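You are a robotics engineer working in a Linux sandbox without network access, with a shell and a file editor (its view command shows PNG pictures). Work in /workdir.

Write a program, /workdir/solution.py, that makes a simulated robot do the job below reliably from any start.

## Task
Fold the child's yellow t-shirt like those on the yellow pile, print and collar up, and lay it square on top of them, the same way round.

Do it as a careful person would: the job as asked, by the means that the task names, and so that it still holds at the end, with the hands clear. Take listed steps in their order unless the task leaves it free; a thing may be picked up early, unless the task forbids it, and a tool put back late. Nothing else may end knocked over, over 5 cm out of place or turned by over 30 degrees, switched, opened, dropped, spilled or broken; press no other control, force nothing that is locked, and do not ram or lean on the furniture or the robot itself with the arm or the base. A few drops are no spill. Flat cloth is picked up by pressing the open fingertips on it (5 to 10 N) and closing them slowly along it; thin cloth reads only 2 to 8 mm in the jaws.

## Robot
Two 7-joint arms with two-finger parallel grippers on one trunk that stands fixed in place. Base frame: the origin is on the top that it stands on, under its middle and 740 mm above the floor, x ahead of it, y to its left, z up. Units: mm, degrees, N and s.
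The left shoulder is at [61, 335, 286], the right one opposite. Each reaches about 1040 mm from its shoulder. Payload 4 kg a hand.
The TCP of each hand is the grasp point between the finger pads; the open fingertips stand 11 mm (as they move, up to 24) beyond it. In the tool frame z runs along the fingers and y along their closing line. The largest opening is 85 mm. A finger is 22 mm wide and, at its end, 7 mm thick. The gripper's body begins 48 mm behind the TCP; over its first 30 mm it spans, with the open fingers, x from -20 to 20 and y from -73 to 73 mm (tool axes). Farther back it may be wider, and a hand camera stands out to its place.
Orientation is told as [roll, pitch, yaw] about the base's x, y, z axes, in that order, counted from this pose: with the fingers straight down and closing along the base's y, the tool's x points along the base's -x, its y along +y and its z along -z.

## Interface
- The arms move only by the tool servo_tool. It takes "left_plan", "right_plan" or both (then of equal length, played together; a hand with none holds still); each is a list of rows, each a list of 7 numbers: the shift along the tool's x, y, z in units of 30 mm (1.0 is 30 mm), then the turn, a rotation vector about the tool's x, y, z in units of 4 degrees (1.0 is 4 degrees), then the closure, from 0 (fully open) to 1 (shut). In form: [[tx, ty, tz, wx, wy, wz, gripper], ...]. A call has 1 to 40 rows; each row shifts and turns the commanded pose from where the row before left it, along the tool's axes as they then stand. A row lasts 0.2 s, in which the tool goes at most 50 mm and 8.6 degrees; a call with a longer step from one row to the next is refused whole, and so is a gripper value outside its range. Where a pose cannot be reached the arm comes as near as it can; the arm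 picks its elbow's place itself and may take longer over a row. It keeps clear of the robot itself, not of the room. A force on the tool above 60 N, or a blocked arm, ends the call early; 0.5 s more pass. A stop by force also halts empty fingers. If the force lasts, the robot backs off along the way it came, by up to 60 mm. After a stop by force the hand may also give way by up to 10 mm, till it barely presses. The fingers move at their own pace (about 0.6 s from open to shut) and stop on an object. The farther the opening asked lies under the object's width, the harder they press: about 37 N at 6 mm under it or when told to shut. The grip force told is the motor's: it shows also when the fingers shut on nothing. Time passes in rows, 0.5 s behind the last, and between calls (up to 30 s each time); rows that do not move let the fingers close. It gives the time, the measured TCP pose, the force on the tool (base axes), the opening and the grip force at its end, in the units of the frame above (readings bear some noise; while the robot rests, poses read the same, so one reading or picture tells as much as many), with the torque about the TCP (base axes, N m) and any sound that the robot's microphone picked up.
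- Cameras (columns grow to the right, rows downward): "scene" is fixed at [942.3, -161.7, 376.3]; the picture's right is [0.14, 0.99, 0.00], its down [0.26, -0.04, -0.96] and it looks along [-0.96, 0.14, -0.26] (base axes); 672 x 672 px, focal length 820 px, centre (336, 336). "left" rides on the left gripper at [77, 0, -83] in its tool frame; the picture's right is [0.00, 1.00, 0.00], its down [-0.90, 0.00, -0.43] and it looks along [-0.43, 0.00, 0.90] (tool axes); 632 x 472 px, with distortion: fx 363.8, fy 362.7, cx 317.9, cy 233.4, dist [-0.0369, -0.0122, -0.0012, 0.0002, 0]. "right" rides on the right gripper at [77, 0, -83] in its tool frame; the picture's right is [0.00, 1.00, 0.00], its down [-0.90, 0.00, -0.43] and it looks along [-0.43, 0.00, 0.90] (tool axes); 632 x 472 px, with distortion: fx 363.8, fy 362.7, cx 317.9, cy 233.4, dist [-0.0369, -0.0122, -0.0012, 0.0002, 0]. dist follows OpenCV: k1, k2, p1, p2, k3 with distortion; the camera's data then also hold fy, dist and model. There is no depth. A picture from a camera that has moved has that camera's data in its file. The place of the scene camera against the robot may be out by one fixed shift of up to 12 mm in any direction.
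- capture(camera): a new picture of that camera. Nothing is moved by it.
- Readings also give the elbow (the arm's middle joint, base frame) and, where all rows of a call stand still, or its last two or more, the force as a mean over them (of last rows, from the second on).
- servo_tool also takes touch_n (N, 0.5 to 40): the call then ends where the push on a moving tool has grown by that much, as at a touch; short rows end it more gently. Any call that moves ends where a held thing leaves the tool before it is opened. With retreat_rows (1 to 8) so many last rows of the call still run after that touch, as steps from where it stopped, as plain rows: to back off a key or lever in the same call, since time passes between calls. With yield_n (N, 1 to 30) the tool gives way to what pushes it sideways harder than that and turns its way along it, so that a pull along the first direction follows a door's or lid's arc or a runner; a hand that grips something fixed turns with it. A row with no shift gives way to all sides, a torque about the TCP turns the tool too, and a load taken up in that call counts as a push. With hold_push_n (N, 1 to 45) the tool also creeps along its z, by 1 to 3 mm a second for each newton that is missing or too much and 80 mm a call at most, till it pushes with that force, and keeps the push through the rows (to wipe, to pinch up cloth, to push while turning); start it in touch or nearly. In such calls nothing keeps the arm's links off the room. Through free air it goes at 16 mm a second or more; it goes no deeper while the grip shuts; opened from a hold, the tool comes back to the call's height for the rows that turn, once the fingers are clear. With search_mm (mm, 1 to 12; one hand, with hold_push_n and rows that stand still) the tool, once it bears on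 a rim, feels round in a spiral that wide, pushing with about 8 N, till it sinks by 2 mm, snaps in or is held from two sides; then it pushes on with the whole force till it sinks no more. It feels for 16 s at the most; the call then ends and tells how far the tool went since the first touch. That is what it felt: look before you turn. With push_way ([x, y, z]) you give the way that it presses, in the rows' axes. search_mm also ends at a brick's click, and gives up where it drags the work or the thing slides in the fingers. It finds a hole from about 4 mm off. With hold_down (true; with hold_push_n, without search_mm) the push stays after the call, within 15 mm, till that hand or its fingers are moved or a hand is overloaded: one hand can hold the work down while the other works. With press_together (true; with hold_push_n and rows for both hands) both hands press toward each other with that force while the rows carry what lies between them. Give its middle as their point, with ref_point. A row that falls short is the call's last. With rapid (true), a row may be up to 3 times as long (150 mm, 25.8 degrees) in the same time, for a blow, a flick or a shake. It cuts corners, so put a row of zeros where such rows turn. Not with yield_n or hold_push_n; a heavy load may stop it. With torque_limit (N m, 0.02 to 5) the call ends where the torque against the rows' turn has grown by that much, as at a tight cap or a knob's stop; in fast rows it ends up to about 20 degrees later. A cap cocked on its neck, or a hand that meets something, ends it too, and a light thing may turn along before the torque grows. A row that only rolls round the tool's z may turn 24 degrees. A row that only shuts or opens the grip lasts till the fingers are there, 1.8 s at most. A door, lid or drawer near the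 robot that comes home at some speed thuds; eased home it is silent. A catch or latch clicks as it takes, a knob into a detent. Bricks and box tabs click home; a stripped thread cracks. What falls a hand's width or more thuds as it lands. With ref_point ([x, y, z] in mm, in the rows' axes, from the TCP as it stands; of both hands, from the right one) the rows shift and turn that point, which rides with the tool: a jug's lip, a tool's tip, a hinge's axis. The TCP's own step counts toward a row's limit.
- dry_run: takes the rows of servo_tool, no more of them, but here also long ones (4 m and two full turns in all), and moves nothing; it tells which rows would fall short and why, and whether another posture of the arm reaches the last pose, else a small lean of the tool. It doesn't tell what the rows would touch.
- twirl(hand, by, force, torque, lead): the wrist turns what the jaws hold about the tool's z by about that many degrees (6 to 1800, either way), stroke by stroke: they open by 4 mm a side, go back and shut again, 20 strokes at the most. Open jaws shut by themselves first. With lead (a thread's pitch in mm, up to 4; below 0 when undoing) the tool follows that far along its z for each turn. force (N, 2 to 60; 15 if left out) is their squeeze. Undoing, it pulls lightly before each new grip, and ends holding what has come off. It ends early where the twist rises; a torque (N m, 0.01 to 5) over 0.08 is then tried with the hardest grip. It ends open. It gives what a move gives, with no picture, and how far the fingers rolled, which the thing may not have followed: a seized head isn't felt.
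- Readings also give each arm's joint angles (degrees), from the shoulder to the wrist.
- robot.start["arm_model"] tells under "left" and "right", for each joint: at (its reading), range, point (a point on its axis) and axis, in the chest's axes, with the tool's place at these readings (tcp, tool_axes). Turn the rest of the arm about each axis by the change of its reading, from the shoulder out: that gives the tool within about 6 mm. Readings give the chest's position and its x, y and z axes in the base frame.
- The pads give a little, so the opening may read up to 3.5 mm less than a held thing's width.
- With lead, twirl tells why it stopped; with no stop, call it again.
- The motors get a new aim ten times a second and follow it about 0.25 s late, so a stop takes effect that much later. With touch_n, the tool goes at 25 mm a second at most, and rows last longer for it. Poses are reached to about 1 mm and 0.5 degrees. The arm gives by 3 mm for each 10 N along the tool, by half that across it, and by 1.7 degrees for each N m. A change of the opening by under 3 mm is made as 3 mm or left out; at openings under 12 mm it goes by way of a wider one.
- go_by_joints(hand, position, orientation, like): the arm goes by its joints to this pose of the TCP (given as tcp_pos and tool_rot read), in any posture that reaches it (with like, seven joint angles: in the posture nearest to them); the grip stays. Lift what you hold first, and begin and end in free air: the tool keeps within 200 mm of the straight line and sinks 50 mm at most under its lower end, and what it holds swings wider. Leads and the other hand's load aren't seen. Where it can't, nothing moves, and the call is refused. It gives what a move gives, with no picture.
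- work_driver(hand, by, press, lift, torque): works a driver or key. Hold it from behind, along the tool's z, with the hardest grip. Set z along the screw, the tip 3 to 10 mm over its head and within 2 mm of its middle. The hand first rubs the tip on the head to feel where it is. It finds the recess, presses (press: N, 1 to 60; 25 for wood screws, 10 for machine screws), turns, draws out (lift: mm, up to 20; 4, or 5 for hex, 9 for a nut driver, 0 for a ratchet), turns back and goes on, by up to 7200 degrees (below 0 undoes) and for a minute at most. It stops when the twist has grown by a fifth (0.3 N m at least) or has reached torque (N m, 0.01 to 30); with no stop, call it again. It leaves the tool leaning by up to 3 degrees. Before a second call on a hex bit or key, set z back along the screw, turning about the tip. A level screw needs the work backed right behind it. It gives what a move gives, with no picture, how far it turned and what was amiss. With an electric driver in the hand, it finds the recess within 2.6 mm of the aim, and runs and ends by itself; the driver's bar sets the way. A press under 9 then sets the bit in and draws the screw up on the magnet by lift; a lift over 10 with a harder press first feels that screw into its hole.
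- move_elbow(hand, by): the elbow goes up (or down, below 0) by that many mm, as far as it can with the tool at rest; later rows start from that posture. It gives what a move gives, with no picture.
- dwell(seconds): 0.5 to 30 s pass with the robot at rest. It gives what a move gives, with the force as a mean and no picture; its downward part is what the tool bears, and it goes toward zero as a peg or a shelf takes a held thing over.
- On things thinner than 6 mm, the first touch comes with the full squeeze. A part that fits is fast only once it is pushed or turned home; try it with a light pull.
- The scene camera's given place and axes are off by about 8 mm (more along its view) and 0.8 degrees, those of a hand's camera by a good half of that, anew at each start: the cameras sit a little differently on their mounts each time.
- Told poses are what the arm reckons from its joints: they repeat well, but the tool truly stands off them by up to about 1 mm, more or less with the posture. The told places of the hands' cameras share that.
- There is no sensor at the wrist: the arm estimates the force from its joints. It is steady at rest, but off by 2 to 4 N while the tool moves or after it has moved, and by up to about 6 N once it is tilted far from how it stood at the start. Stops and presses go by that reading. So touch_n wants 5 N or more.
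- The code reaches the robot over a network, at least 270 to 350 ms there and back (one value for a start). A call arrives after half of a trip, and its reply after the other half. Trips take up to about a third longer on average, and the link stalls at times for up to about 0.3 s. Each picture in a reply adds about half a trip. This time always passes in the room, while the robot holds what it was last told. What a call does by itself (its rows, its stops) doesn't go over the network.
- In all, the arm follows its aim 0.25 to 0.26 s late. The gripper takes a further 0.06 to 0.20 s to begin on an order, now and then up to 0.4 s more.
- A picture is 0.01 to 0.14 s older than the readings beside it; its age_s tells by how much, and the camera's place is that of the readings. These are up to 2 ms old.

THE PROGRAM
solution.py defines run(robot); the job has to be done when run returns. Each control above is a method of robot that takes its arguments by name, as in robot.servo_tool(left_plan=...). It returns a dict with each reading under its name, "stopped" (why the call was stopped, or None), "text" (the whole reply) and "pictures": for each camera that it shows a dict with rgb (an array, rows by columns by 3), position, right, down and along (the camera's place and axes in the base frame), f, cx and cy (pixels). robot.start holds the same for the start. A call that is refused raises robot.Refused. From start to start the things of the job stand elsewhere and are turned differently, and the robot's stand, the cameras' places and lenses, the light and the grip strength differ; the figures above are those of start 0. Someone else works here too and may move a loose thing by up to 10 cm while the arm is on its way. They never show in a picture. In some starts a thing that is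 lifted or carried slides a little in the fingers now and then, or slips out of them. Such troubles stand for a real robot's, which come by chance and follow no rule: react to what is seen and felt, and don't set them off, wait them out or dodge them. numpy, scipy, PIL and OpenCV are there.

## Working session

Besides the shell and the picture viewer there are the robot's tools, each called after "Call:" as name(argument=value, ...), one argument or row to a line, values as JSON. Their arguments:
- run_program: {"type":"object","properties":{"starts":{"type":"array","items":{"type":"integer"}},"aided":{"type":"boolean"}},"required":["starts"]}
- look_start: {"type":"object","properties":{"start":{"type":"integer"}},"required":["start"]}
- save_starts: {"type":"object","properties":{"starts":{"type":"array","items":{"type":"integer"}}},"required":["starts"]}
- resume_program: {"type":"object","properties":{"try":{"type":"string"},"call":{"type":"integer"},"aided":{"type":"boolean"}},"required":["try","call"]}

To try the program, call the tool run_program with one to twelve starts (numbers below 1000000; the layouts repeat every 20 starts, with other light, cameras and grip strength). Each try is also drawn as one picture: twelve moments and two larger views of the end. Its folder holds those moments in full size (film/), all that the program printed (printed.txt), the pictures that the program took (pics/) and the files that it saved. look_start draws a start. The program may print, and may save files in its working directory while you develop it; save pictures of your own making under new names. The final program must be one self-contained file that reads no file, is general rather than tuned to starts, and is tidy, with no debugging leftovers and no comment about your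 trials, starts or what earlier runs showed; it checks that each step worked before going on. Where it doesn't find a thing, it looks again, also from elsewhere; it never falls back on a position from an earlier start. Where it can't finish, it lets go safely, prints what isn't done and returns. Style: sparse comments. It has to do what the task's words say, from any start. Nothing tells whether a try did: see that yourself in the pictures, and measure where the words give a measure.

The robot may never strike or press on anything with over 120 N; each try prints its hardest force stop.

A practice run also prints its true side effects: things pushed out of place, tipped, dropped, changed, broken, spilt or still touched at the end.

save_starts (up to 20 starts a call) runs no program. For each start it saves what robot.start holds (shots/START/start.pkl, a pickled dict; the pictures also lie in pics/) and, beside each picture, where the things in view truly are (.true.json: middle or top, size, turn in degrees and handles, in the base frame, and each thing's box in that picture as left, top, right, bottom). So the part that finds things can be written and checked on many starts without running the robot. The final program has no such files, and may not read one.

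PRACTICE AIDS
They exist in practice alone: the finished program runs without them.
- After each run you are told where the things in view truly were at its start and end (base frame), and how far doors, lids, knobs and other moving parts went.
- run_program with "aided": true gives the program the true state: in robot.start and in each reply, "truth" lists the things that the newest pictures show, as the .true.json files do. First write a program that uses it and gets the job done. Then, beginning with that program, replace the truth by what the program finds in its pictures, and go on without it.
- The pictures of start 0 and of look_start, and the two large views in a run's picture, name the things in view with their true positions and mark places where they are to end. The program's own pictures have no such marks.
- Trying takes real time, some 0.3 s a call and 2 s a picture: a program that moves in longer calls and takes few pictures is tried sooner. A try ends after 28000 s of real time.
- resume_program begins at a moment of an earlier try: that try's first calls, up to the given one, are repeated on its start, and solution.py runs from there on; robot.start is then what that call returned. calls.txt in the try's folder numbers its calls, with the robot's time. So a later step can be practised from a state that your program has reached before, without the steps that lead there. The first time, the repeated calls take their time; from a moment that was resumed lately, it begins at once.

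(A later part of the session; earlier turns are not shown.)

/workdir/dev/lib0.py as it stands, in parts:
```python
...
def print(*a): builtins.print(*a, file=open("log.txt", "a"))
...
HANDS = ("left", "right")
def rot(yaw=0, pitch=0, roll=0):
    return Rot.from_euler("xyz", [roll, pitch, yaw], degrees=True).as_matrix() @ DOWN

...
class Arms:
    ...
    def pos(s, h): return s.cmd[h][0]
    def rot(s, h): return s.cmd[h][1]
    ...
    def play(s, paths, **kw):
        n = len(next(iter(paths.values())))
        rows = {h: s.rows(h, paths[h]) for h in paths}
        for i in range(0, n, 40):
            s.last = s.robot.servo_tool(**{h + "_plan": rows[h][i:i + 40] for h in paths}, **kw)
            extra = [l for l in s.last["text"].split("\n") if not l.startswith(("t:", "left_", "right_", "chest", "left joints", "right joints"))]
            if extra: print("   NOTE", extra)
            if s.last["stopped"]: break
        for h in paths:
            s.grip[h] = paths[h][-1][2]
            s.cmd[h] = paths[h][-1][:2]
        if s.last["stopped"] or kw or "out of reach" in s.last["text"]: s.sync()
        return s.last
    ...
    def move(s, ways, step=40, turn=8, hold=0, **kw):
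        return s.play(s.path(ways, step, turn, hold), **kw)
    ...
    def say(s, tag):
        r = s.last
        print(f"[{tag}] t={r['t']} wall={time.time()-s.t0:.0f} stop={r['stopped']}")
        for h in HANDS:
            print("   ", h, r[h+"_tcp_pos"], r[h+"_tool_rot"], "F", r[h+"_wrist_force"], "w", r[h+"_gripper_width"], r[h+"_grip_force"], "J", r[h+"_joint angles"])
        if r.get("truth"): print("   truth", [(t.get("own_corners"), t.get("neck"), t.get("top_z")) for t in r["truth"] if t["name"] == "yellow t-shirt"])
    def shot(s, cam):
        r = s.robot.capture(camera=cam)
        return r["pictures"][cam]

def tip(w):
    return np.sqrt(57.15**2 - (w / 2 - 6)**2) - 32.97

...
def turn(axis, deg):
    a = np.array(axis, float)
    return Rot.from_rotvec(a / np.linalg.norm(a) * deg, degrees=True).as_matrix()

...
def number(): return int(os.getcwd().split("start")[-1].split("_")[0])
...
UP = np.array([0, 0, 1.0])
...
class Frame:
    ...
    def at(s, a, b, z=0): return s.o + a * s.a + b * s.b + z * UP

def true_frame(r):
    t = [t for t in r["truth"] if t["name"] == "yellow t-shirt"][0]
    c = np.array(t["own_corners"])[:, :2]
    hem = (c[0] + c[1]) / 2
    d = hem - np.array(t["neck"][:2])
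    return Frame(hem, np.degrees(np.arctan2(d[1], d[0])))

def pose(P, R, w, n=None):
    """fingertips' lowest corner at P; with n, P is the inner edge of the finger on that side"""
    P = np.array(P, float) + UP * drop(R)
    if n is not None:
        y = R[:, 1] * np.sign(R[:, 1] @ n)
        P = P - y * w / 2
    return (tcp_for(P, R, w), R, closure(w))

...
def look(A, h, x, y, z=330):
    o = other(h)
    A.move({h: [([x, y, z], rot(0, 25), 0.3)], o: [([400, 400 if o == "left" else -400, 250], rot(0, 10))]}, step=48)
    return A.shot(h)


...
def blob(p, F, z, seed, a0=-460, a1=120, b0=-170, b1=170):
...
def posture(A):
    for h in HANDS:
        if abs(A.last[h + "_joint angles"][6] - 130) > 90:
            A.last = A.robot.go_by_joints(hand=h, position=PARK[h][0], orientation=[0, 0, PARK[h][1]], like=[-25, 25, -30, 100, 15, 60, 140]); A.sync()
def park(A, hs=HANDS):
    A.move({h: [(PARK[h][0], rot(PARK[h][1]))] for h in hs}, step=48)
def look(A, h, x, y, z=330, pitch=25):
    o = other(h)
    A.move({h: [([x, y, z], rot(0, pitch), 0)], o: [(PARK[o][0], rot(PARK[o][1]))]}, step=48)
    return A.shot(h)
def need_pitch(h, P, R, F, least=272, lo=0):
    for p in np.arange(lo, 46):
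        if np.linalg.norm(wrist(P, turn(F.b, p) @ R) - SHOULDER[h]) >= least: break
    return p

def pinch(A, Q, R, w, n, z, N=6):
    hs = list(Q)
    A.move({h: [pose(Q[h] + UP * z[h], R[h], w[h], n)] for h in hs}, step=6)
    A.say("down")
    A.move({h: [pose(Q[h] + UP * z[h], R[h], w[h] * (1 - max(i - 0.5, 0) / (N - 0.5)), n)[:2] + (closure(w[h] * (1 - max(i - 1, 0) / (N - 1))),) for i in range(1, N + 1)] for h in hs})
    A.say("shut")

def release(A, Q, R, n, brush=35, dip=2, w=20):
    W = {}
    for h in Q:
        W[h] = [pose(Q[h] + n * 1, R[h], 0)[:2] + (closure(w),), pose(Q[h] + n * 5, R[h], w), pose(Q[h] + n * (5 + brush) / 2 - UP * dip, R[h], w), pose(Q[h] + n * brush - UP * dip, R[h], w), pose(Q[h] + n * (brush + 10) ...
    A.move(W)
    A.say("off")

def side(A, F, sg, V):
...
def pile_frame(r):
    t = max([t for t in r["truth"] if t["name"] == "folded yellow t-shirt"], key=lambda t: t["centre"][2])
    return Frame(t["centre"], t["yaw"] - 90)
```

```bash
cd /workdir && cat dev/e5.py && cat dev/vis.py dev/sheet.py dev/tops.py && ls runs | tail -20
```

```text
BASE = dict(bite=22, sbite=24, k=0.55, sshort=16, two=1, hb=68, splay=22, hbite=25, hk=0.7, chest=205, hend=26, hbrush=35, neck=160, tbite=30, tth=6, bulge=0.4, tilt=30)
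VAR = {2: {}, 22: dict(hbite=32, tbite=40), 42: dict(hk=0.5, tbite=24), 62: dict(hbrush=6, tilt=0), 82: dict(hend=18, bulge=0.8), 102: dict(hb=55, splay=26, bulge=0),
       122: dict(two=0), 142: dict(two=0, hk=0.45, tbite=50, tth=8), 162: dict(chest=215, hend=20, tth=3), 182: dict(hk=0.9, tilt=45)}

def half(A, F, V):
    n = -F.a
    hs = HANDS if V["two"] else ["right"]
    sg = {"left": 1, "right": -1}
    b = V["hb"] * V["two"]
    base = {h: turn(F.a, -sg[h] * V["splay"] * V["two"]) @ rot(F.yaw + sg[h] * 90) for h in hs}
    th = 4 if V["two"] else 2
    lean = np.degrees(th / (V["hbite"] + 8))
    R = {h: turn(F.b, lean) @ base[h] for h in hs}
    Q = {h: F.at(3 - V["hbite"], sg[h] * b) for h in hs}
    w = {h: V["hbite"] + 8 for h in hs}
    if not V["two"]: park(A, ["left"])
    A.move({h: [pose(Q[h] + UP * 110 + sg[h] * F.b * 70, R[h], w[h], n), pose(Q[h] + UP * 22, R[h], w[h], n)] for h in hs}, step=48)
    pinch(A, Q, R, w, n, {h: th - 2 for h in hs})
    A.shot("right")
    D = max(V["neck"] - (F.o[0] - 391), 15)
    fold = -391 + 3 + V["chest"] + D
    r = 391 - V["chest"] - V["hbite"]
    W = {h: [pose(F.at(3 - V["hbite"] + D * t, sg[h] * b, 15), R[h], 0) for t in (0.2, 0.6, 1)] for h in hs}
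    for t in np.linspace(0, 1, 15)[1:]:
        for h in hs:
            Q[h] = F.at(fold + r * np.cos(np.pi * t) + 14 * t, sg[h] * b, 15 + V["hk"] * r * np.sin(np.pi * t) + (V["hend"] - 15) * t)
        p = max(need_pitch(h, Q[h], base[h], F) for h in hs)
        for h in hs:
            R[h] = turn(F.b, max(p, lean * (1 - t))) @ base[h]
            W[h].append(pose(Q[h], R[h], 0))
    A.move(W, step=35)
    A.say("half"); A.shot("right"); A.shot("scene")
    release(A, Q, R, n, V["hbrush"])
    A.move({h: [(A.pos(h) + [80, sg[h] * 30, 110],)] for h in hs}, step=48)
    return fold

def single(A, F, G, fa, fb, V):
    h = "left"; n = -F.a
    w = V["tbite"] + 8
    lean = np.degrees((V["tth"] + 2) / w)
    R = turn(F.b, lean) @ rot(F.yaw + 90)
    Q = F.at(fa - V["tbite"], fb)
    A.move({"left": [pose(Q + [0, 100, 150], R, w, n), pose(Q + UP * 40, R, w, n)], "right": [([450, -330, 200], rot(0)), ([450, -330, 200], rot(0))]}, step=48)
    pinch(A, {h: Q}, {h: R}, {h: w}, n, {h: V["tth"]})
    A.shot("left")
    L = V["chest"] - V["tbite"] * 0.7
    top = L + 41 + 25
    W = [pose(Q + UP * (10 + (L - 10) * np.sin(t)) + n * 0.5 * L * (1 - np.cos(t)), turn(F.b, lean * (1 - t / 1.571)) @ rot(F.yaw + 90), 0) for t in np.linspace(0, np.pi / 2, 8)[1:]]
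    P0 = Q + n * 0.5 * L + UP * top
    P1 = G.at(-100, 0, top)
    for t in np.linspace(0, 1, 13):
        W.append(pose(P0 + (P1 - P0) * t + [60 * np.sin(np.pi * t), 0, 0], rot(F.yaw + 90 + t * (180 + G.yaw - F.yaw)), 0))
    A.move({h: W}, step=30)
    A.say("hang"); A.shot("scene")
    W = []
    for t in np.linspace(0, 1, 13):
        c = np.array([np.sin(t * np.pi / 2), np.cos(t * np.pi / 2)]) * V["bulge"] + np.array([t, 1 - t]) * (1 - V["bulge"])
        Q = G.at(-100 + L * c[0], 0, 41 + 14 * t + L * c[1]); R = turn(G.b, V["tilt"] * t) @ rot(G.yaw + 270)
        W.append(pose(Q, R, 0))
    A.move({h: W}, step=25)
    A.say("laid")
    release(A, {h: Q}, {h: R}, G.a, 25, 0, 30)
    A.move({h: [(A.pos(h) + [0, 0, 100],), (G.at(0, 0, 250), rot(G.yaw + 180))]})

def run(robot):
    A = Arms(robot)
    V = dict(BASE, **VAR[number()]); print(V)
    F = true_frame(robot.start); G = pile_frame(robot.start)
    posture(A)
    side(A, F, -1, V)
    side(A, F, 1, V)
    look(A, "right", *F.at(-130, 0)[:2]); A.say("look")
    park(A)
    fold = half(A, F, V)
    p = look(A, "right", *F.at(fold - 30, 0)[:2], 250); A.say("look")
    a, b = blob(p, F, 10, (fold - 100, 0), a1=int(490 - F.o[0]))
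    fa = np.percentile(a[abs(b) < 40], 99.7); fb = (b[a > fa - 60].min() + b[a > fa - 60].max()) / 2
    print("fold", fold, fa, fb, a.min(), b.min(), b.max())
    single(A, F, G, fa, fb, V)
    A.shot("left"); A.shot("scene"); A.say("end")
import numpy as np, cv2, json
def load(f):
    p=json.load(open(f[:-4]+'.json')); p={k:(np.array(v) if isinstance(v,list) else v) for k,v in p.items()}
    p['rgb']=cv2.imread(f)[:,:,::-1].copy(); return p
def project(p,P):
    d=np.asarray(P,float)-p['position']; z=d@p['along']; x=d@p['right']/z; y=d@p['down']/z
    k=p.get('dist',np.zeros(5)); r2=np.minimum(x*x+y*y,3); s=1+k[0]*r2+k[1]*r2**2+k[4]*r2**3
    xd=x*s+2*k[2]*x*y+k[3]*(r2+2*x*x); yd=y*s+k[2]*(r2+2*y*y)+2*k[3]*x*y
    u=p['f']*xd+p['cx']; v=p.get('fy',p['f'])*yd+p['cy']
    return np.stack([np.where(z>0,u,-1e4),v],-1)
def top(p,z=3,x0=0,x1=600,y0=-400,y1=600,s=1.0,grid=True):
    X,Y=np.meshgrid(np.arange(x0,x1,1/s),np.arange(y0,y1,1/s),indexing='ij')
    uv=project(p,np.stack([X,Y,np.full_like(X,z)],-1)).astype(np.float32)
    im=cv2.remap(p['rgb'],uv[...,0],uv[...,1],cv2.INTER_LINEAR)
    if grid:
        for x in range(int(np.ceil(x0/50))*50,int(x1),50):
            for y in range(int(np.ceil(y0/50))*50,int(y1),50):
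                cv2.drawMarker(im,(int((y-y0)*s),int((x-x0)*s)),(0,0,255),cv2.MARKER_CROSS,5,1)
            cv2.putText(im,str(x),(0,int((x-x0)*s)+4),0,0.35,(255,0,0),1)
        for y in range(int(np.ceil(y0/50))*50,int(y1),50): cv2.putText(im,str(y),(int((y-y0)*s)-10,10),0,0.35,(255,0,0),1)
    return im
import sys
from PIL import Image, ImageDraw
out=sys.argv[1]; cols=int(sys.argv[2]); w=int(sys.argv[3]); fs=sys.argv[4:]
ims=[Image.open(f).convert('RGB') for f in fs]
ims=[i.resize((w,int(i.height*w/i.width))) for i in ims]
rows=[ims[i:i+cols] for i in range(0,len(ims),cols)]
H=sum(max(i.height for i in r) for r in rows)
W=Image.new('RGB',(cols*w,H)); y=0;k=0
for r in rows:
    for j,i in enumerate(r):
        W.paste(i,(j*w,y)); d=ImageDraw.Draw(W); t=fs[k].split('/')[-1][:-4]; d.rectangle((j*w,y,j*w+6*len(t)+4,y+12),fill='black'); d.text((j*w+2,y),t,fill='white'); k+=1
    y+=max(i.height for i in r)
W.save(out,quality=88)
import sys,glob,re; sys.path.insert(0,'/workdir/dev')
from vis import *
# usage: tops.py out cols scale idx(list, from the end) cam dirs...
out,cols,s,idx,cam=sys.argv[1],int(sys.argv[2]),float(sys.argv[3]),eval(sys.argv[4]),sys.argv[5]
ims=[]
for d in sys.argv[6:]:
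    fs=sorted(glob.glob(f'{d}/pics/*_{cam}.png'))
    for i in idx:
        try: p=load(fs[i])
        except IndexError: continue
        c=p['position']-p['along']*p['position'][2]/p['along'][2]
        im=top(p,10,c[0]-250,c[0]+200,c[1]-170,c[1]+170,s,False)
        cv2.putText(im,d.split('_')[-1],(2,14),0,0.5,(255,0,0),1); ims.append(im)
h=min(i.shape[0] for i in ims); w=min(i.shape[1] for i in ims); ims=[i[:h,:w] for i in ims]
while len(ims)%cols: ims.append(ims[0]*0)
cv2.imwrite(out,np.vstack([np.hstack(ims[i:i+cols]) for i in range(0,len(ims),cols)])[:,:,::-1],[1,88])
006_start12
006_start15
006_start17
006_start19
006_start2
006_start3
006_start4
006_start5
006_start6
006_start9
007_start102
007_start122
007_start142
007_start162
007_start182
007_start2
007_start22
007_start42
007_start62
007_start82
```

View /workdir/start0/pics/000_scene.png

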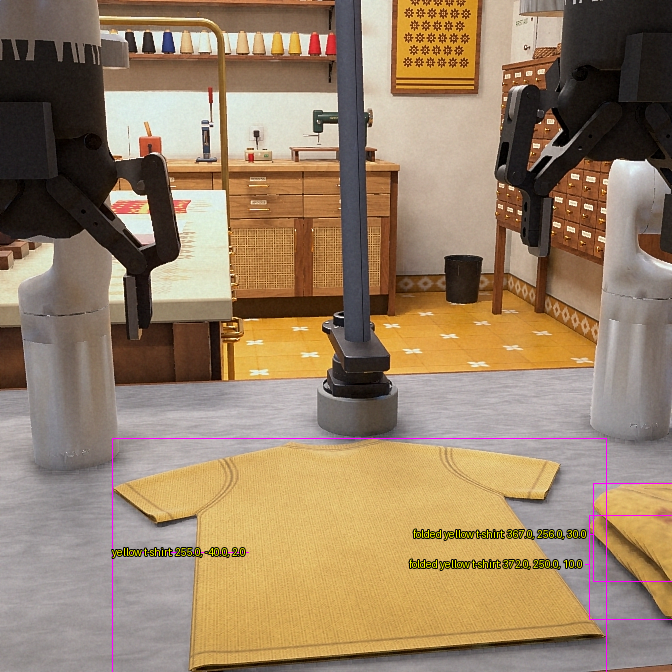

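```bash
cd /workdir && python - <<'E'
s=open('dev/lib0.py').read()
s=s.replace('''"left joints", "right joints"))]''','''"left joints", "right joints", "stops so far"))]''')
s=s.replace('''        if r.get("truth"): print("   truth",''','''        if r.get("truth") and tag in ("look", "end"): print("   truth",''')
s+='''

def rect(p, seed, yaw, z=12):
    """centre frame, length, width of the yellow patch at seed"""
    F = Frame(seed, yaw)
    a, b = blob(p, F, z, (0, 0), -165, 165, -165, 165)
    P = np.stack([a, b], 1).astype(float)
    best = None
    for d in np.arange(-40, 40.1, 0.5):
        c, s_ = np.cos(np.radians(d)), np.sin(np.radians(d))
        u, v = P[::7] @ [c, s_], P[::7] @ [-s_, c]
        lu, hu = np.percentile(u, [2, 98]); lv, hv = np.percentile(v, [2, 98])
        area = (hu - lu) * (hv - lv)
        if best is None or area < best[0]: best = (area, d, lu, hu, lv, hv)
    _, d, lu, hu, lv, hv = best
    G = Frame(seed, yaw + d)
    return Frame(G.at((lu + hu) / 2, (lv + hv) / 2), yaw + d), (hu - lu) / 0.96, (hv - lv) / 0.96
'''
open('dev/lib0.py','w').write(s)
e=open('dev/e5.py').read()
half=e[e.index('def half'):e.index('def single')]
half=half.replace('''    A.shot("right")
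    D =''','''    D =''').replace('''A.say("half"); A.shot("right"); A.shot("scene")''','''A.say("half")''')
open('dev/e6.py','w').write('''
BASE = dict(bite=22, sbite=24, k=0.55, sshort=16, two=1, hb=68, splay=22, hbite=25, hk=0.7, chest=212, hend=20, hbrush=35, neck=170,
            mode="pos", up=0, sw=85, rate=5, tbite=28, tth=6, bulge=0.4, tilt=20, drag=20, tb=66, tend=16)
VAR = {2: {}, 22: dict(up=1.5), 42: dict(up=3), 62: dict(mode="push", N=3), 82: dict(mode="push", N=8), 102: dict(up=1.5, rate=2.5, tbite=36),
       0: dict(up=1.5, tilt=0), 20: dict(up=1, drag=50), 40: dict(up=1, bulge=0), 60: dict(up=2, bulge=0.8), 80: dict(up=2, tth=3, tbite=22), 100: dict(up=-2, tilt=35)}
''' + half + '''
def spin(A, C, V, goal, by):
    h = "right"
    w = V["sw"]
    y0 = C.yaw + 0
    R = rot(y0)
    A.move({h: [pose(C.at(0, 0, 100), R, w), pose(C.at(0, 0, 35), R, w)]}, step=48)
    A.move({h: [pose(C.at(0, 0, 0), R, w)]}, step=3, touch_n=6)
    A.say("touch")
    z = A.pos(h)[2] - tip(w) + V["up"]
    print("z", z)
    n = int(abs(by) / V["rate"])
    W = [pose(C.o + (goal - C.o) * t + UP * z, rot(y0 + by * t), w) for t in np.linspace(0, 1, n + 1)]
    if V["mode"] == "pos": A.move({h: W})
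    else: A.move({h: W}, hold_push_n=V["N"])
    A.say("spun"); A.shot("right")
    A.move({h: [(A.pos(h) + UP * 60,)]}, step=20)

def transfer(A, C, L, G, V):
    """C: packet centre, fold edge on its -a side"""
    sg = {"left": 1, "right": -1}
    n = C.a
    w = V["tbite"] + 8
    lean = np.degrees((V["tth"] + 2) / w)
    def base(F, h, splay): return turn(F.a, -sg[h] * splay) @ rot(F.yaw + sg[h] * 90)
    R = {h: turn(C.b, -lean) @ base(C, h, V["splay"]) for h in HANDS}
    Q = {h: C.at(-L / 2 + V["tbite"], sg[h] * V["tb"]) for h in HANDS}
    A.move({h: [pose(Q[h] + UP * 110 + sg[h] * C.b * 70, R[h], w, n), pose(Q[h] + UP * 35, R[h], w, n)] for h in HANDS}, step=48)
    pinch(A, Q, R, {h: w for h in HANDS}, n, {h: V["tth"] for h in HANDS})
    A.shot("right")
    l = L - V["tbite"] * 0.7
    a0 = -L / 2 + V["tbite"]
    W = {h: [] for h in HANDS}
    for t in np.linspace(0, np.pi / 2, 8)[1:]:
        for h in HANDS:
            W[h].append(pose(C.at(a0 + 0.7 * l * (1 - np.cos(t)), sg[h] * V["tb"], 12 + (l - 10) * np.sin(t)), turn(C.b, -lean * (1 - t / 1.571)) @ base(C, h, V["splay"]), 0))
    top = l + 41 + 15
    P0 = C.at(a0 + 0.7 * l, 0); P1 = G.at(-100 - V["drag"], 0)
    def put(P, yaw, z, pitch):
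        F = Frame(P, yaw)
        Rs = {h: base(F, h, V["splay"]) for h in HANDS}
        p = max([pitch] + [need_pitch(h, F.at(0, sg[h] * V["tb"], z), Rs[h], F) for h in HANDS])
        for h in HANDS:
            Q[h] = F.at(0, sg[h] * V["tb"], z); R[h] = turn(F.b, p) @ Rs[h]
            W[h].append(pose(Q[h], R[h], 0))
    for t in np.linspace(0, 1, 15):
        u = t * t * (3 - 2 * t)
        put(P0 + (P1 - P0) * u, C.yaw + (G.yaw - C.yaw) * u, top, 0)
    A.move(W, step=30)
    A.say("hang"); A.shot("scene")
    W = {h: [] for h in HANDS}
    for t in np.linspace(0, 1, 15):
        c = np.array([np.sin(t * np.pi / 2), np.cos(t * np.pi / 2)]) * V["bulge"] + np.array([t, 1 - t]) * (1 - V["bulge"])
        put(G.at(-100 - V["drag"] * (1 - t) + l * c[0], 0), G.yaw, 41 + V["tend"] * t - V["drag"] * 0.7 * (1 - t) + l * c[1], V["tilt"] * t)
    A.move(W, step=25)
    A.say("laid"); A.shot("scene")
    release(A, Q, R, G.a, 30, 0, 30)
    A.move({h: [(A.pos(h) + [0, sg[h] * 30, 100],)] for h in HANDS})

def run(robot):
    A = Arms(robot)
    V = dict(BASE, **VAR[number()]); print(V)
    F = true_frame(robot.start); G = pile_frame(robot.start)
    posture(A); park(A)
    side(A, F, -1, V)
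    park(A)
    side(A, F, 1, V)
    look(A, "right", *F.at(-130, 0)[:2]); A.say("look")
    park(A)
    fold = half(A, F, V)
    p = look(A, "right", *F.at(fold - 30, 0)[:2], 250); A.say("look")
    C, L, B = rect(p, F.at(fold - 110, 0), F.yaw); print("packet", C.o, C.yaw, L, B)
    goal = np.array([F.o[0] - 120, min(F.o[1], G.o[1] - 310), 0])
    spin(A, C, V, goal, -180 - C.yaw)
    p = look(A, "right", goal[0] + 60, goal[1], 250); A.say("look")
    C, L, B = rect(p, goal, 0); print("packet", C.o, C.yaw, L, B)
    park(A)
    transfer(A, C, L, G, V)
    park(A, ["right"])
    look(A, "left", G.o[0] + 70, G.o[1], 280); A.shot("scene"); A.say("end")
''')
E
cat dev/lib0.py dev/e6.py > solution.py; python -c "import solution"
```

```text
(no output)
```

Call:
run_program(
  starts=[2,22,42,62,82,102,0,20,40,60,80,100],
  aided=true,
)

```text
start 2: the program ran to its end; ended at 121 s after 47 calls; force stops 0; side effects: none; picture: runs/008_start2/film.png
truly, at the start (base frame, mm): yellow t-shirt middle [255.0, 10.0, 2.0], its own corners (two of the hem, then the upper outer ends) [[460.0, 161.0, 2.0], [460.0, -141.0, 3.0], [154.0, -220.0, 3.0], [154.0, 240.0, 3.0]], the middle of its top edge [75.0, 10.0, 2.0], 100% lying open; folded yellow t-shirt middle [357.0, 339.0, 30.0], turned 88.0 degrees; folded yellow t-shirt middle [363.0, 333.0, 10.0], turned 85.0 degrees
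truly, at the end (base frame, mm): yellow t-shirt middle [332.0, 2.0, 10.0], its own corners (two of the hem, then the upper outer ends) [[417.0, -33.0, 7.0], [409.0, 62.0, 15.0], [353.0, -18.0, 11.0], [358.0, 27.0, 16.0]], the middle of its top edge [441.0, 13.0, 2.0], 32% lying open; folded yellow t-shirt middle [357.0, 339.0, 30.0], turned 88.0 degrees; folded yellow t-shirt middle [363.0, 333.0, 10.0], turned 85.0 degrees; indigo packet middle [265.0, -510.0, 11.0], turned 98.0 degrees; brown mailer right inner wall middle [338.0, -623.0, 2.0], turned to 0.0 degrees (shut 90.0, open 0.0); brown mailer right wall top middle [338.0, -658.0, 2.0], turned to 0.0 degrees (shut 90.0, open 0.0); brown mailer right outer wall middle [338.0, -694.0, 2.0], turned to -0.0 degrees (shut 90.0, open 0.0)
truly, parts that move: brown mailer right inner wall turns from 90 (shut) to 0 (open) degrees: 0 at the start, 0 to 0 on the way, 0 at the end; brown mailer right wall top turns from 90 (shut) to 0 (open) degrees: 0 at the start, 0 to 0 on the way, 0 at the end; brown mailer right outer wall turns from 90 (shut) to 0 (open) degrees: -0 at the start, -0 to -0 on the way, -0 at the end

start 22: the program ran to its end; ended at 119 s after 47 calls; force stops 0; side effects: none; picture: runs/008_start22/film.png
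truly, at the start (base frame, mm): yellow t-shirt middle [255.0, 10.0, 2.0], its own corners (two of the hem, then the upper outer ends) [[460.0, 161.0, 2.0], [460.0, -141.0, 3.0], [154.0, -220.0, 3.0], [154.0, 240.0, 3.0]], the middle of its top edge [75.0, 10.0, 2.0], 100% lying open; folded yellow t-shirt middle [357.0, 339.0, 30.0], turned 88.0 degrees; folded yellow t-shirt middle [363.0, 333.0, 10.0], turned 85.0 degrees
truly, at the end (base frame, mm): yellow t-shirt middle [328.0, 11.0, 11.0], its own corners (two of the hem, then the upper outer ends) [[411.0, -30.0, 19.0], [405.0, 66.0, 6.0], [357.0, -20.0, 5.0], [348.0, 22.0, 18.0]], the middle of its top edge [435.0, 27.0, 2.0], 32% lying open; folded yellow t-shirt middle [357.0, 339.0, 30.0], turned 88.0 degrees; folded yellow t-shirt middle [363.0, 333.0, 10.0], turned 85.0 degrees; indigo packet middle [265.0, -510.0, 11.0], turned 98.0 degrees; brown mailer right inner wall middle [338.0, -623.0, 2.0], turned to 0.0 degrees (shut 90.0, open 0.0); brown mailer right wall top middle [338.0, -658.0, 2.0], turned to 0.0 degrees (shut 90.0, open 0.0); brown mailer right outer wall middle [338.0, -694.0, 2.0], turned to -0.0 degrees (shut 90.0, open 0.0); brown mailer right front ear middle [426.0, -705.0, 2.0], turned to -0.0 degrees (shut 90.0, open 0.0)
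truly, parts that move: brown mailer right inner wall turns from 90 (shut) to 0 (open) degrees: 0 at the start, 0 to 0 on the way, 0 at the end; brown mailer right wall top turns from 90 (shut) to 0 (open) degrees: 0 at the start, 0 to 0 on the way, 0 at the end; brown mailer right outer wall turns from 90 (shut) to 0 (open) degrees: -0 at the start, -0 to -0 on the way, -0 at the end; brown mailer right front ear turns from 90 (shut) to 0 (open) degrees: -0 at the start, -0 to -0 on the way, -0 at the end

start 42: the program ran to its end; ended at 126 s after 47 calls; force stops 0; side effects: none; picture: runs/008_start42/film.png
truly, at the start (base frame, mm): yellow t-shirt middle [255.0, 10.0, 2.0], its own corners (two of the hem, then the upper outer ends) [[460.0, 161.0, 2.0], [460.0, -141.0, 3.0], [154.0, -220.0, 3.0], [154.0, 240.0, 3.0]], the middle of its top edge [75.0, 10.0, 2.0], 100% lying open; folded yellow t-shirt middle [357.0, 339.0, 30.0], turned 88.0 degrees; folded yellow t-shirt middle [363.0, 333.0, 10.0], turned 85.0 degrees
truly, at the end (base frame, mm): yellow t-shirt middle [357.0, 301.0, 49.0], its own corners (two of the hem, then the upper outer ends) [[277.0, 241.0, 1.0], [398.0, 342.0, 42.0], [348.0, 363.0, 42.0], [301.0, 242.0, 28.0]], the middle of its top edge [381.0, 427.0, 41.0], 34% lying open; folded yellow t-shirt middle [357.0, 339.0, 30.0], turned 88.0 degrees; folded yellow t-shirt middle [363.0, 333.0, 10.0], turned 85.0 degrees; indigo packet middle [265.0, -510.0, 11.0], turned 98.0 degrees; brown mailer right inner wall middle [338.0, -623.0, 2.0], turned to 0.0 degrees (shut 90.0, open 0.0); brown mailer right wall top middle [338.0, -658.0, 2.0], turned to 0.0 degrees (shut 90.0, open 0.0); brown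 mailer right outer wall middle [338.0, -694.0, 2.0], turned to -0.0 degrees (shut 90.0, open 0.0)
truly, parts that move: brown mailer right inner wall turns from 90 (shut) to 0 (open) degrees: 0 at the start, 0 to 0 on the way, 0 at the end; brown mailer right wall top turns from 90 (shut) to 0 (open) degrees: 0 at the start, 0 to 0 on the way, 0 at the end; brown mailer right outer wall turns from 90 (shut) to 0 (open) degrees: -0 at the start, -0 to -0 on the way, -0 at the end

start 62: the program ran to its end; ended at 108 s after 47 calls; force stops 0; side effects: none; picture: runs/008_start62/film.png
truly, at the start (base frame, mm): yellow t-shirt middle [255.0, 10.0, 2.0], its own corners (two of the hem, then the upper outer ends) [[460.0, 161.0, 2.0], [460.0, -141.0, 3.0], [154.0, -220.0, 3.0], [154.0, 240.0, 3.0]], the middle of its top edge [75.0, 10.0, 2.0], 100% lying open; folded yellow t-shirt middle [357.0, 339.0, 30.0], turned 88.0 degrees; folded yellow t-shirt middle [363.0, 333.0, 10.0], turned 85.0 degrees
truly, at the end (base frame, mm): yellow t-shirt middle [332.0, 6.0, 10.0], its own corners (two of the hem, then the upper outer ends) [[416.0, -38.0, 10.0], [408.0, 60.0, 7.0], [362.0, -12.0, 10.0], [362.0, 26.0, 12.0]], the middle of its top edge [440.0, 20.0, 2.0], 33% lying open; folded yellow t-shirt middle [357.0, 339.0, 30.0], turned 88.0 degrees; folded yellow t-shirt middle [363.0, 333.0, 10.0], turned 85.0 degrees; indigo packet middle [265.0, -510.0, 11.0], turned 98.0 degrees; brown mailer right inner wall middle [338.0, -623.0, 2.0], turned to 0.0 degrees (shut 90.0, open 0.0); brown mailer right wall top middle [338.0, -658.0, 2.0], turned to 0.0 degrees (shut 90.0, open 0.0); brown mailer right outer wall middle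 [338.0, -694.0, 2.0], turned to -0.0 degrees (shut 90.0, open 0.0)
truly, parts that move: brown mailer right inner wall turns from 90 (shut) to 0 (open) degrees: 0 at the start, 0 to 0 on the way, 0 at the end; brown mailer right wall top turns from 90 (shut) to 0 (open) degrees: 0 at the start, 0 to 0 on the way, 0 at the end; brown mailer right outer wall turns from 90 (shut) to 0 (open) degrees: -0 at the start, -0 to -0 on the way, -0 at the end

start 82: the program ran to its end; ended at 119 s after 47 calls; force stops 0; side effects: none; picture: runs/008_start82/film.png
truly, at the start (base frame, mm): yellow t-shirt middle [255.0, 10.0, 2.0], its own corners (two of the hem, then the upper outer ends) [[460.0, 161.0, 2.0], [460.0, -141.0, 3.0], [154.0, -220.0, 3.0], [154.0, 240.0, 3.0]], the middle of its top edge [75.0, 10.0, 2.0], 100% lying open; folded yellow t-shirt middle [357.0, 339.0, 30.0], turned 88.0 degrees; folded yellow t-shirt middle [363.0, 333.0, 10.0], turned 85.0 degrees
truly, at the end (base frame, mm): yellow t-shirt middle [329.0, 14.0, 10.0], its own corners (two of the hem, then the upper outer ends) [[410.0, -12.0, 9.0], [401.0, 53.0, 7.0], [358.0, -15.0, 6.0], [359.0, 33.0, 14.0]], the middle of its top edge [438.0, 22.0, 2.0], 32% lying open; folded yellow t-shirt middle [357.0, 339.0, 30.0], turned 88.0 degrees; folded yellow t-shirt middle [363.0, 333.0, 10.0], turned 85.0 degrees; indigo packet middle [265.0, -510.0, 11.0], turned 98.0 degrees; brown mailer right inner wall middle [338.0, -623.0, 2.0], turned to 0.0 degrees (shut 90.0, open 0.0); brown mailer right wall top middle [338.0, -658.0, 2.0], turned to 0.0 degrees (shut 90.0, open 0.0); brown mailer right outer wall middle [338.0, -694.0, 2.0], turned to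 -0.0 degrees (shut 90.0, open 0.0); brown mailer right front ear middle [426.0, -705.0, 2.0], turned to -0.0 degrees (shut 90.0, open 0.0)
truly, parts that move: brown mailer right inner wall turns from 90 (shut) to 0 (open) degrees: 0 at the start, 0 to 0 on the way, 0 at the end; brown mailer right wall top turns from 90 (shut) to 0 (open) degrees: 0 at the start, 0 to 0 on the way, 0 at the end; brown mailer right outer wall turns from 90 (shut) to 0 (open) degrees: -0 at the start, -0 to -0 on the way, -0 at the end; brown mailer right front ear turns from 90 (shut) to 0 (open) degrees: -0 at the start, -0 to -0 on the way, -0 at the end

start 102: the program ran to its end; ended at 138 s after 48 calls; force stops 0; side effects: none; picture: runs/008_start102/film.png
truly, at the start (base frame, mm): yellow t-shirt middle [255.0, 10.0, 2.0], its own corners (two of the hem, then the upper outer ends) [[460.0, 161.0, 2.0], [460.0, -141.0, 3.0], [154.0, -220.0, 3.0], [154.0, 240.0, 3.0]], the middle of its top edge [75.0, 10.0, 2.0], 100% lying open; folded yellow t-shirt middle [357.0, 339.0, 30.0], turned 88.0 degrees; folded yellow t-shirt middle [363.0, 333.0, 10.0], turned 85.0 degrees
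truly, at the end (base frame, mm): yellow t-shirt middle [331.0, 12.0, 11.0], its own corners (two of the hem, then the upper outer ends) [[433.0, -27.0, 11.0], [409.0, 65.0, 5.0], [356.0, -19.0, 9.0], [352.0, 38.0, 10.0]], the middle of its top edge [432.0, 21.0, 2.0], 30% lying open; folded yellow t-shirt middle [357.0, 339.0, 30.0], turned 88.0 degrees; folded yellow t-shirt middle [363.0, 333.0, 10.0], turned 85.0 degrees; indigo packet middle [265.0, -510.0, 11.0], turned 98.0 degrees; brown mailer right inner wall middle [338.0, -623.0, 2.0], turned to 0.0 degrees (shut 90.0, open 0.0); brown mailer right wall top middle [338.0, -658.0, 2.0], turned to 0.0 degrees (shut 90.0, open 0.0); brown mailer right outer wall middle [338.0, -694.0, 2.0], turned to -0.0 degrees (shut 90.0, open 0.0)
truly, parts that move: brown mailer right inner wall turns from 90 (shut) to 0 (open) degrees: 0 at the start, 0 to 0 on the way, 0 at the end; brown mailer right wall top turns from 90 (shut) to 0 (open) degrees: 0 at the start, 0 to 0 on the way, 0 at the end; brown mailer right outer wall turns from 90 (shut) to 0 (open) degrees: -0 at the start, -0 to -0 on the way, -0 at the end

start 0: the program ran to its end; ended at 117 s after 47 calls; force stops 0; side effects: none; picture: runs/008_start0/film.png
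truly, at the start (base frame, mm): yellow t-shirt middle [255.0, -40.0, 2.0], its own corners (two of the hem, then the upper outer ends) [[460.0, 111.0, 2.0], [460.0, -191.0, 3.0], [154.0, -270.0, 3.0], [154.0, 190.0, 3.0]], the middle of its top edge [75.0, -40.0, 2.0], 100% lying open; folded yellow t-shirt middle [367.0, 256.0, 30.0], turned 89.0 degrees; folded yellow t-shirt middle [372.0, 250.0, 10.0], turned 86.0 degrees
truly, at the end (base frame, mm): yellow t-shirt middle [332.0, -59.0, 11.0], its own corners (two of the hem, then the upper outer ends) [[413.0, -96.0, 23.0], [412.0, -11.0, 6.0], [364.0, -74.0, 9.0], [355.0, -38.0, 17.0]], the middle of its top edge [439.0, -37.0, 2.0], 32% lying open; folded yellow t-shirt middle [367.0, 256.0, 30.0], turned 89.0 degrees; folded yellow t-shirt middle [372.0, 250.0, 10.0], turned 86.0 degrees; indigo packet middle [265.0, -560.0, 11.0], turned 98.0 degrees; brown mailer right inner wall middle [338.0, -673.0, 2.0], turned to 0.0 degrees (shut 90.0, open 0.0)
truly, parts that move: brown mailer right inner wall turns from 90 (shut) to 0 (open) degrees: 0 at the start, 0 to 0 on the way, 0 at the end

start 20: the program ran to its end; ended at 115 s after 47 calls; force stops 0; side effects: none; picture: runs/008_start20/film.png
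truly, at the start (base frame, mm): yellow t-shirt middle [255.0, -40.0, 2.0], its own corners (two of the hem, then the upper outer ends) [[460.0, 111.0, 2.0], [460.0, -191.0, 3.0], [154.0, -270.0, 3.0], [154.0, 190.0, 3.0]], the middle of its top edge [75.0, -40.0, 2.0], 100% lying open; folded yellow t-shirt middle [367.0, 256.0, 30.0], turned 89.0 degrees; folded yellow t-shirt middle [372.0, 250.0, 10.0], turned 86.0 degrees
truly, at the end (base frame, mm): yellow t-shirt middle [330.0, -62.0, 10.0], its own corners (two of the hem, then the upper outer ends) [[421.0, -96.0, 7.0], [405.0, 5.0, 12.0], [362.0, -82.0, 6.0], [350.0, -41.0, 18.0]], the middle of its top edge [438.0, -42.0, 2.0], 32% lying open; folded yellow t-shirt middle [367.0, 256.0, 30.0], turned 89.0 degrees; folded yellow t-shirt middle [372.0, 250.0, 10.0], turned 86.0 degrees; indigo packet middle [265.0, -560.0, 11.0], turned 98.0 degrees; brown mailer right inner wall middle [338.0, -673.0, 2.0], turned to 0.0 degrees (shut 90.0, open 0.0)
truly, parts that move: brown mailer right inner wall turns from 90 (shut) to 0 (open) degrees: 0 at the start, 0 to 0 on the way, 0 at the end

start 40: the program ran to its end; ended at 112 s after 47 calls; force stops 0; side effects: none; picture: runs/008_start40/film.png
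truly, at the start (base frame, mm): yellow t-shirt middle [255.0, -40.0, 2.0], its own corners (two of the hem, then the upper outer ends) [[460.0, 111.0, 2.0], [460.0, -191.0, 3.0], [154.0, -270.0, 3.0], [154.0, 190.0, 3.0]], the middle of its top edge [75.0, -40.0, 2.0], 100% lying open; folded yellow t-shirt middle [367.0, 256.0, 30.0], turned 89.0 degrees; folded yellow t-shirt middle [372.0, 250.0, 10.0], turned 86.0 degrees
truly, at the end (base frame, mm): yellow t-shirt middle [330.0, -61.0, 10.0], its own corners (two of the hem, then the upper outer ends) [[421.0, -93.0, 6.0], [410.0, -3.0, 6.0], [357.0, -88.0, 6.0], [356.0, -35.0, 13.0]], the middle of its top edge [434.0, -48.0, 2.0], 32% lying open; folded yellow t-shirt middle [367.0, 256.0, 30.0], turned 89.0 degrees; folded yellow t-shirt middle [372.0, 250.0, 10.0], turned 86.0 degrees; indigo packet middle [265.0, -560.0, 11.0], turned 98.0 degrees; brown mailer right inner wall middle [338.0, -673.0, 2.0], turned to 0.0 degrees (shut 90.0, open 0.0)
truly, parts that move: brown mailer right inner wall turns from 90 (shut) to 0 (open) degrees: 0 at the start, 0 to 0 on the way, 0 at the end

start 60: the program ran to its end; ended at 114 s after 47 calls; force stops 0; side effects: none; picture: runs/008_start60/film.png
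truly, at the start (base frame, mm): yellow t-shirt middle [255.0, -40.0, 2.0], its own corners (two of the hem, then the upper outer ends) [[460.0, 111.0, 2.0], [460.0, -191.0, 3.0], [154.0, -270.0, 3.0], [154.0, 190.0, 3.0]], the middle of its top edge [75.0, -40.0, 2.0], 100% lying open; folded yellow t-shirt middle [367.0, 256.0, 30.0], turned 89.0 degrees; folded yellow t-shirt middle [372.0, 250.0, 10.0], turned 86.0 degrees
truly, at the end (base frame, mm): yellow t-shirt middle [325.0, -53.0, 10.0], its own corners (two of the hem, then the upper outer ends) [[411.0, -87.0, 6.0], [407.0, -3.0, 6.0], [348.0, -75.0, 11.0], [352.0, -27.0, 10.0]], the middle of its top edge [430.0, -41.0, 2.0], 32% lying open; folded yellow t-shirt middle [367.0, 256.0, 30.0], turned 89.0 degrees; folded yellow t-shirt middle [372.0, 250.0, 10.0], turned 86.0 degrees; indigo packet middle [265.0, -560.0, 11.0], turned 98.0 degrees; brown mailer right inner wall middle [338.0, -673.0, 2.0], turned to 0.0 degrees (shut 90.0, open 0.0)
truly, parts that move: brown mailer right inner wall turns from 90 (shut) to 0 (open) degrees: 0 at the start, 0 to 0 on the way, 0 at the end

start 80: the program ran to its end; ended at 116 s after 47 calls; force stops 0; side effects: none; picture: runs/008_start80/film.png
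truly, at the start (base frame, mm): yellow t-shirt middle [255.0, -40.0, 2.0], its own corners (two of the hem, then the upper outer ends) [[460.0, 111.0, 2.0], [460.0, -191.0, 3.0], [154.0, -270.0, 3.0], [154.0, 190.0, 3.0]], the middle of its top edge [75.0, -40.0, 2.0], 100% lying open; folded yellow t-shirt middle [367.0, 256.0, 30.0], turned 89.0 degrees; folded yellow t-shirt middle [372.0, 250.0, 10.0], turned 86.0 degrees
truly, at the end (base frame, mm): yellow t-shirt middle [337.0, -56.0, 11.0], its own corners (two of the hem, then the upper outer ends) [[426.0, -94.0, 8.0], [410.0, -8.0, 11.0], [366.0, -71.0, 10.0], [363.0, -33.0, 16.0]], the middle of its top edge [445.0, -43.0, 2.0], 33% lying open; folded yellow t-shirt middle [367.0, 256.0, 30.0], turned 89.0 degrees; folded yellow t-shirt middle [372.0, 250.0, 10.0], turned 86.0 degrees; indigo packet middle [265.0, -560.0, 11.0], turned 98.0 degrees; brown mailer right inner wall middle [338.0, -673.0, 2.0], turned to 0.0 degrees (shut 90.0, open 0.0)
truly, parts that move: brown mailer right inner wall turns from 90 (shut) to 0 (open) degrees: 0 at the start, 0 to 0 on the way, 0 at the end

start 100: the program ran to its end; ended at 112 s after 47 calls; force stops 0; side effects: none; picture: runs/008_start100/film.png
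truly, at the start (base frame, mm): yellow t-shirt middle [255.0, -40.0, 2.0], its own corners (two of the hem, then the upper outer ends) [[460.0, 111.0, 2.0], [460.0, -191.0, 3.0], [154.0, -270.0, 3.0], [154.0, 190.0, 3.0]], the middle of its top edge [75.0, -40.0, 2.0], 100% lying open; folded yellow t-shirt middle [367.0, 256.0, 30.0], turned 89.0 degrees; folded yellow t-shirt middle [372.0, 250.0, 10.0], turned 86.0 degrees
truly, at the end (base frame, mm): yellow t-shirt middle [327.0, -56.0, 10.0], its own corners (two of the hem, then the upper outer ends) [[417.0, -103.0, 7.0], [407.0, -16.0, 7.0], [354.0, -79.0, 5.0], [354.0, -33.0, 17.0]], the middle of its top edge [434.0, -43.0, 2.0], 32% lying open; folded yellow t-shirt middle [367.0, 256.0, 30.0], turned 89.0 degrees; folded yellow t-shirt middle [372.0, 250.0, 10.0], turned 86.0 degrees; indigo packet middle [265.0, -560.0, 11.0], turned 98.0 degrees; brown mailer right inner wall middle [338.0, -673.0, 2.0], turned to 0.0 degrees (shut 90.0, open 0.0)
truly, parts that move: brown mailer right inner wall turns from 90 (shut) to 0 (open) degrees: 0 at the start, 0 to 0 on the way, 0 at the end
```

```bash
cd /workdir && ls runs/008_start2/pics && python dev/tops.py v/a.jpg 6 0.8 "[1,2,4]" right runs/008_start{2,22,42,62,82,102,0,100} && cat runs/008_start2/log.txt | cut -c1-200 | sed -n '30,90p'
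```

```text
000_left.json
000_left.png
000_right.json
000_right.png
000_scene.json
000_scene.png
022_right.json
022_right.png
034_right.json
034_right.png
040_right.json
040_right.png
044_right.json
044_right.png
051_right.json
051_right.png
053_scene.json
053_scene.png
056_scene.json
056_scene.png
062_left.json
062_left.png
063_scene.json
063_scene.png
[down] t=46.0 wall=295 stop=None
    left [457.4, 87.0, 27.9] [7.4, 21.8, 92.6] F [0.2, 1.1, 6.9] w 33.3 0.3 J [11.1, 45.0, -7.8, 105.7, -32.5, 34.0, 100.0]
    right [457.4, -65.4, 28.0] [-7.4, 22.0, -92.7] F [-1.0, 0.9, 5.9] w 32.7 0.0 J [11.3, 45.8, -11.3, 104.3, -28.8, 32.7, 94.3]
[shut] t=48.0 wall=325 stop=None
    left [442.0, 88.2, 29.5] [7.4, 21.9, 92.7] F [2.1, 0.2, 4.6] w 4.0 20.6 J [10.4, 43.9, -9.1, 108.7, -33.2, 32.0, 100.8]
    right [440.8, -65.9, 29.6] [-7.5, 21.8, -92.7] F [3.3, 2.9, 2.7] w 8.2 5.4 J [11.2, 44.7, -12.2, 107.3, -29.2, 30.7, 94.5]
[half] t=52.6 wall=400 stop=None
    left [248.3, 88.1, 46.1] [10.9, 21.6, 93.8] F [0.6, 1.3, 0.6] w 4.0 20.6 J [7.2, 36.4, -27.4, 138.7, -55.4, 9.9, 113.6]
    right [248.8, -66.6, 47.0] [-10.5, 21.7, -93.8] F [1.9, 1.5, 1.2] w 7.9 5.1 J [8.9, 37.4, -30.6, 137.0, -47.3, 7.5, 101.6]
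[off] t=54.6 wall=433 stop=None
    left [202.9, 88.5, 81.3] [10.7, 21.6, 93.8] F [0.1, 1.3, 0.0] w 20.1 0.0 J [9.3, 27.2, -30.7, 144.3, -57.8, 11.6, 108.6]
    right [203.4, -66.9, 81.7] [-10.3, 21.7, -93.9] F [0.6, 0.9, -0.9] w 20.1 0.1 J [10.8, 28.7, -34.8, 142.2, -50.1, 8.8, 96.4]
[look] t=60.1 wall=444 stop=None
    left [400.6, 330.6, 250.4] [-0.1, 0.0, 30.0] F [0.5, 0.0, 0.5] w 20.1 0.0 J [-5.8, 8.4, -6.1, 108.5, 0.9, 63.1, 149.2]
    right [354.7, 11.3, 249.9] [0.1, 25.0, 0.4] F [0.2, -0.6, 0.8] w 85.1 0.0 J [16.3, 43.3, -45.3, 70.9, 8.5, 90.6, 122.9]
   truth [([[208.0, 58.0, 7.0], [208.0, -38.0, 17.0], [272.0, 35.0, 12.0], [264.0, -8.0, 18.0]], [181.0, 15.0, 2.0], 29.0)]
packet [281.51639435   4.42122544   0.        ] -1.5 197.04692074949327 188.68654270998064
   NOTE ["stopped in row 12 (right hand): the force on the tool changed by as much as was asked; the commanded pose now lies on the row's line, as far along as the tool got"]
[touch] t=65.8 wall=483 stop=stopped in row 12 (right hand): the force on the tool changed by as much as was asked; the commanded pose now lies on the row's line, as far along as the tool got
    left [400.2, 329.9, 250.3] [0.0, 0.0, 30.1] F [0.6, -0.2, 0.5] w 20.1 0.0 J [-5.6, 8.4, -6.2, 108.6, 1.0, 63.1, 148.9]
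    right [281.1, 5.6, 19.7] [-0.1, -0.1, -1.4] F [-0.3, 2.4, 3.4] w 85.1 0.9 J [37.5, 43.1, -27.6, 114.4, 37.5, 31.6, 87.0]
z 8.694182781897045
[spun] t=73.9 wall=689 stop=None
    left [400.2, 329.9, 250.3] [0.0, 0.0, 30.1] F [0.6, -0.3, 0.6] w 20.1 0.0 J [-5.6, 8.4, -6.2, 108.6, 1.0, 63.1, 148.9]
    right [340.6, 10.7, 19.8] [-0.4, 0.0, 180.0] F [0.2, 0.5, 3.5] w 85.1 0.1 J [61.7, 42.3, 16.9, 108.3, -22.0, 32.2, -30.3]
[look] t=81.2 wall=723 stop=None
    left [400.2, 329.9, 250.3] [0.0, 0.0, 30.1] F [0.6, -0.2, 0.7] w 20.1 0.1 J [-5.6, 8.4, -6.2, 108.6, 1.0, 63.1, 148.9]
    right [400.0, 9.5, 249.0] [0.1, 25.1, 0.1] F [-1.3, 2.4, -0.2] w 85.1 0.1 J [20.5, 45.0, -33.5, 62.0, 4.2, 95.4, 130.7]
   truth [([[417.0, -33.0, 7.0], [409.0, 62.0, 15.0], [353.0, -18.0, 11.0], [358.0, 27.0, 16.0]], [441.0, 13.0, 2.0], 30.0)]
packet [342.38908491  -3.4248143    0.        ] 4.5 199.36294526761102 188.5008582016969
   NOTE ['left hand out of reach, approached as far as the arm can: row 8 (row 8: joint 4 at its end (1 is at the shoulder); short by 30.0 mm and 7.0 degrees)', 'right hand out of reach, approached as
   NOTE ['left hand out of reach, approached as far as the arm can: row 3 (row 3: joint 4 at its end (1 is at the shoulder); short by 5.0 mm and 1.0 degrees)', 'right hand out of reach, approached as 
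[down] t=98.1 wall=745 stop=None
    left [271.7, 167.4, 148.7] [-12.4, 15.8, 77.5] F [-0.6, 0.2, 0.6] w 35.3 0.0 J [-49.2, 23.5, -89.0, 144.9, 43.1, 21.2, 26.2]
    right [280.1, -173.4, 140.6] [12.9, 18.0, -73.8] F [1.4, 0.0, 0.2] w 36.3 0.1 J [-49.5, 32.7, -88.7, 145.1, 56.0, 24.2, 20.7]
   NOTE ['left hand out of reach, approached as far as the arm can: row 1 (row 1: joint 4 at its end (1 is at the shoulder); short by 29.0 mm and 2.0 degrees)', 'right hand out of reach, approached as
[shut] t=99.3 wall=747 stop=None
    left [272.4, 165.0, 146.6] [-12.1, 16.0, 77.9] F [-1.0, -0.3, 0.6] w 35.3 0.1 J [-47.1, 25.0, -88.5, 144.9, 47.6, 22.1, 20.5]
    right [281.1, -170.1, 136.8] [12.4, 18.1, -73.7] F [0.8, -0.8, 1.8] w 36.3 0.0 J [-47.2, 33.7, -87.2, 144.9, 58.1, 24.4, 18.3]
   NOTE ['left hand out of reach, approached as far as the arm can: row 1 (row 1: joint 4 at its end (1 is at the shoulder); short by 13.0 mm and 2.0 degrees)', 'right hand out of reach, approached as
[hang] t=101.7 wall=753 stop=None
    left [272.5, 154.2, 140.5] [-11.8, 16.4, 79.0] F [-0.4, 0.0, 1.8] w 0.0 17.1 J [-40.6, 28.7, -87.2, 144.9, 59.2, 24.4, 5.0]
    right [280.8, -160.4, 131.9] [12.1, 18.4, -74.6] F [2.5, -1.4, 0.9] w 0.0 19.3 J [-42.8, 36.2, -86.7, 145.0, 65.7, 26.3, 7.7]
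[laid] t=109.3 wall=765 stop=None
    left [446.2, 411.5, 82.1] [21.6, 20.7, 96.2] F [0.8, 1.2, 1.0] w 0.0 17.2 J [-56.8, 78.0, -83.0, 87.4, 48.9, 90.8, 60.0]
    right [442.4, 260.6, 82.8] [-21.4, 20.9, -99.7] F [1.1, 1.5, 0.3] w 0.0 19.0 J [26.7, 77.7, -68.8, 46.6, 39.9, 69.3, 21.0]
[off] t=112.0 wall=770 stop=None
    left [486.4, 409.3, 117.3] [21.3, 20.6, 96.2] F [-0.7, 0.5, 0.4] w 30.0 0.0 J [-51.8, 75.9, -84.3, 77.7, 46.9, 96.0, 62.0]
    right [481.7, 258.8, 117.4] [-21.2, 20.9, -99.7] F [0.5, 1.9, 0.3] w 30.0 0.1 J [29.7, 77.5, -69.1, 32.7, 38.2, 78.9, 27.0]
[end] t=120.0 wall=784 stop=None
    left [427.3, 339.5, 281.2] [0.4, 24.7, 0.3] F [0.8, 0.2, 1.6] w 85.1 0.1 J [-37.2, 51.3, -81.1, 78.2, 34.8, 110.0, 138.9]
    right [399.5, -330.6, 251.2] [-0.1, -0.2, -30.0] F [1.3, 1.8, 1.9] w 30.0 0.0 J [-52.3, 55.3, -108.6, 107.4, 51.6, 94.7, 87.5]
   truth [([[417.0, -33.0, 7.0], [409.0, 62.0, 15.0], [353.0, -18.0, 11.0], [358.0, 27.0, 16.0]], [441.0, 13.0, 2.0], 30.0)]
```

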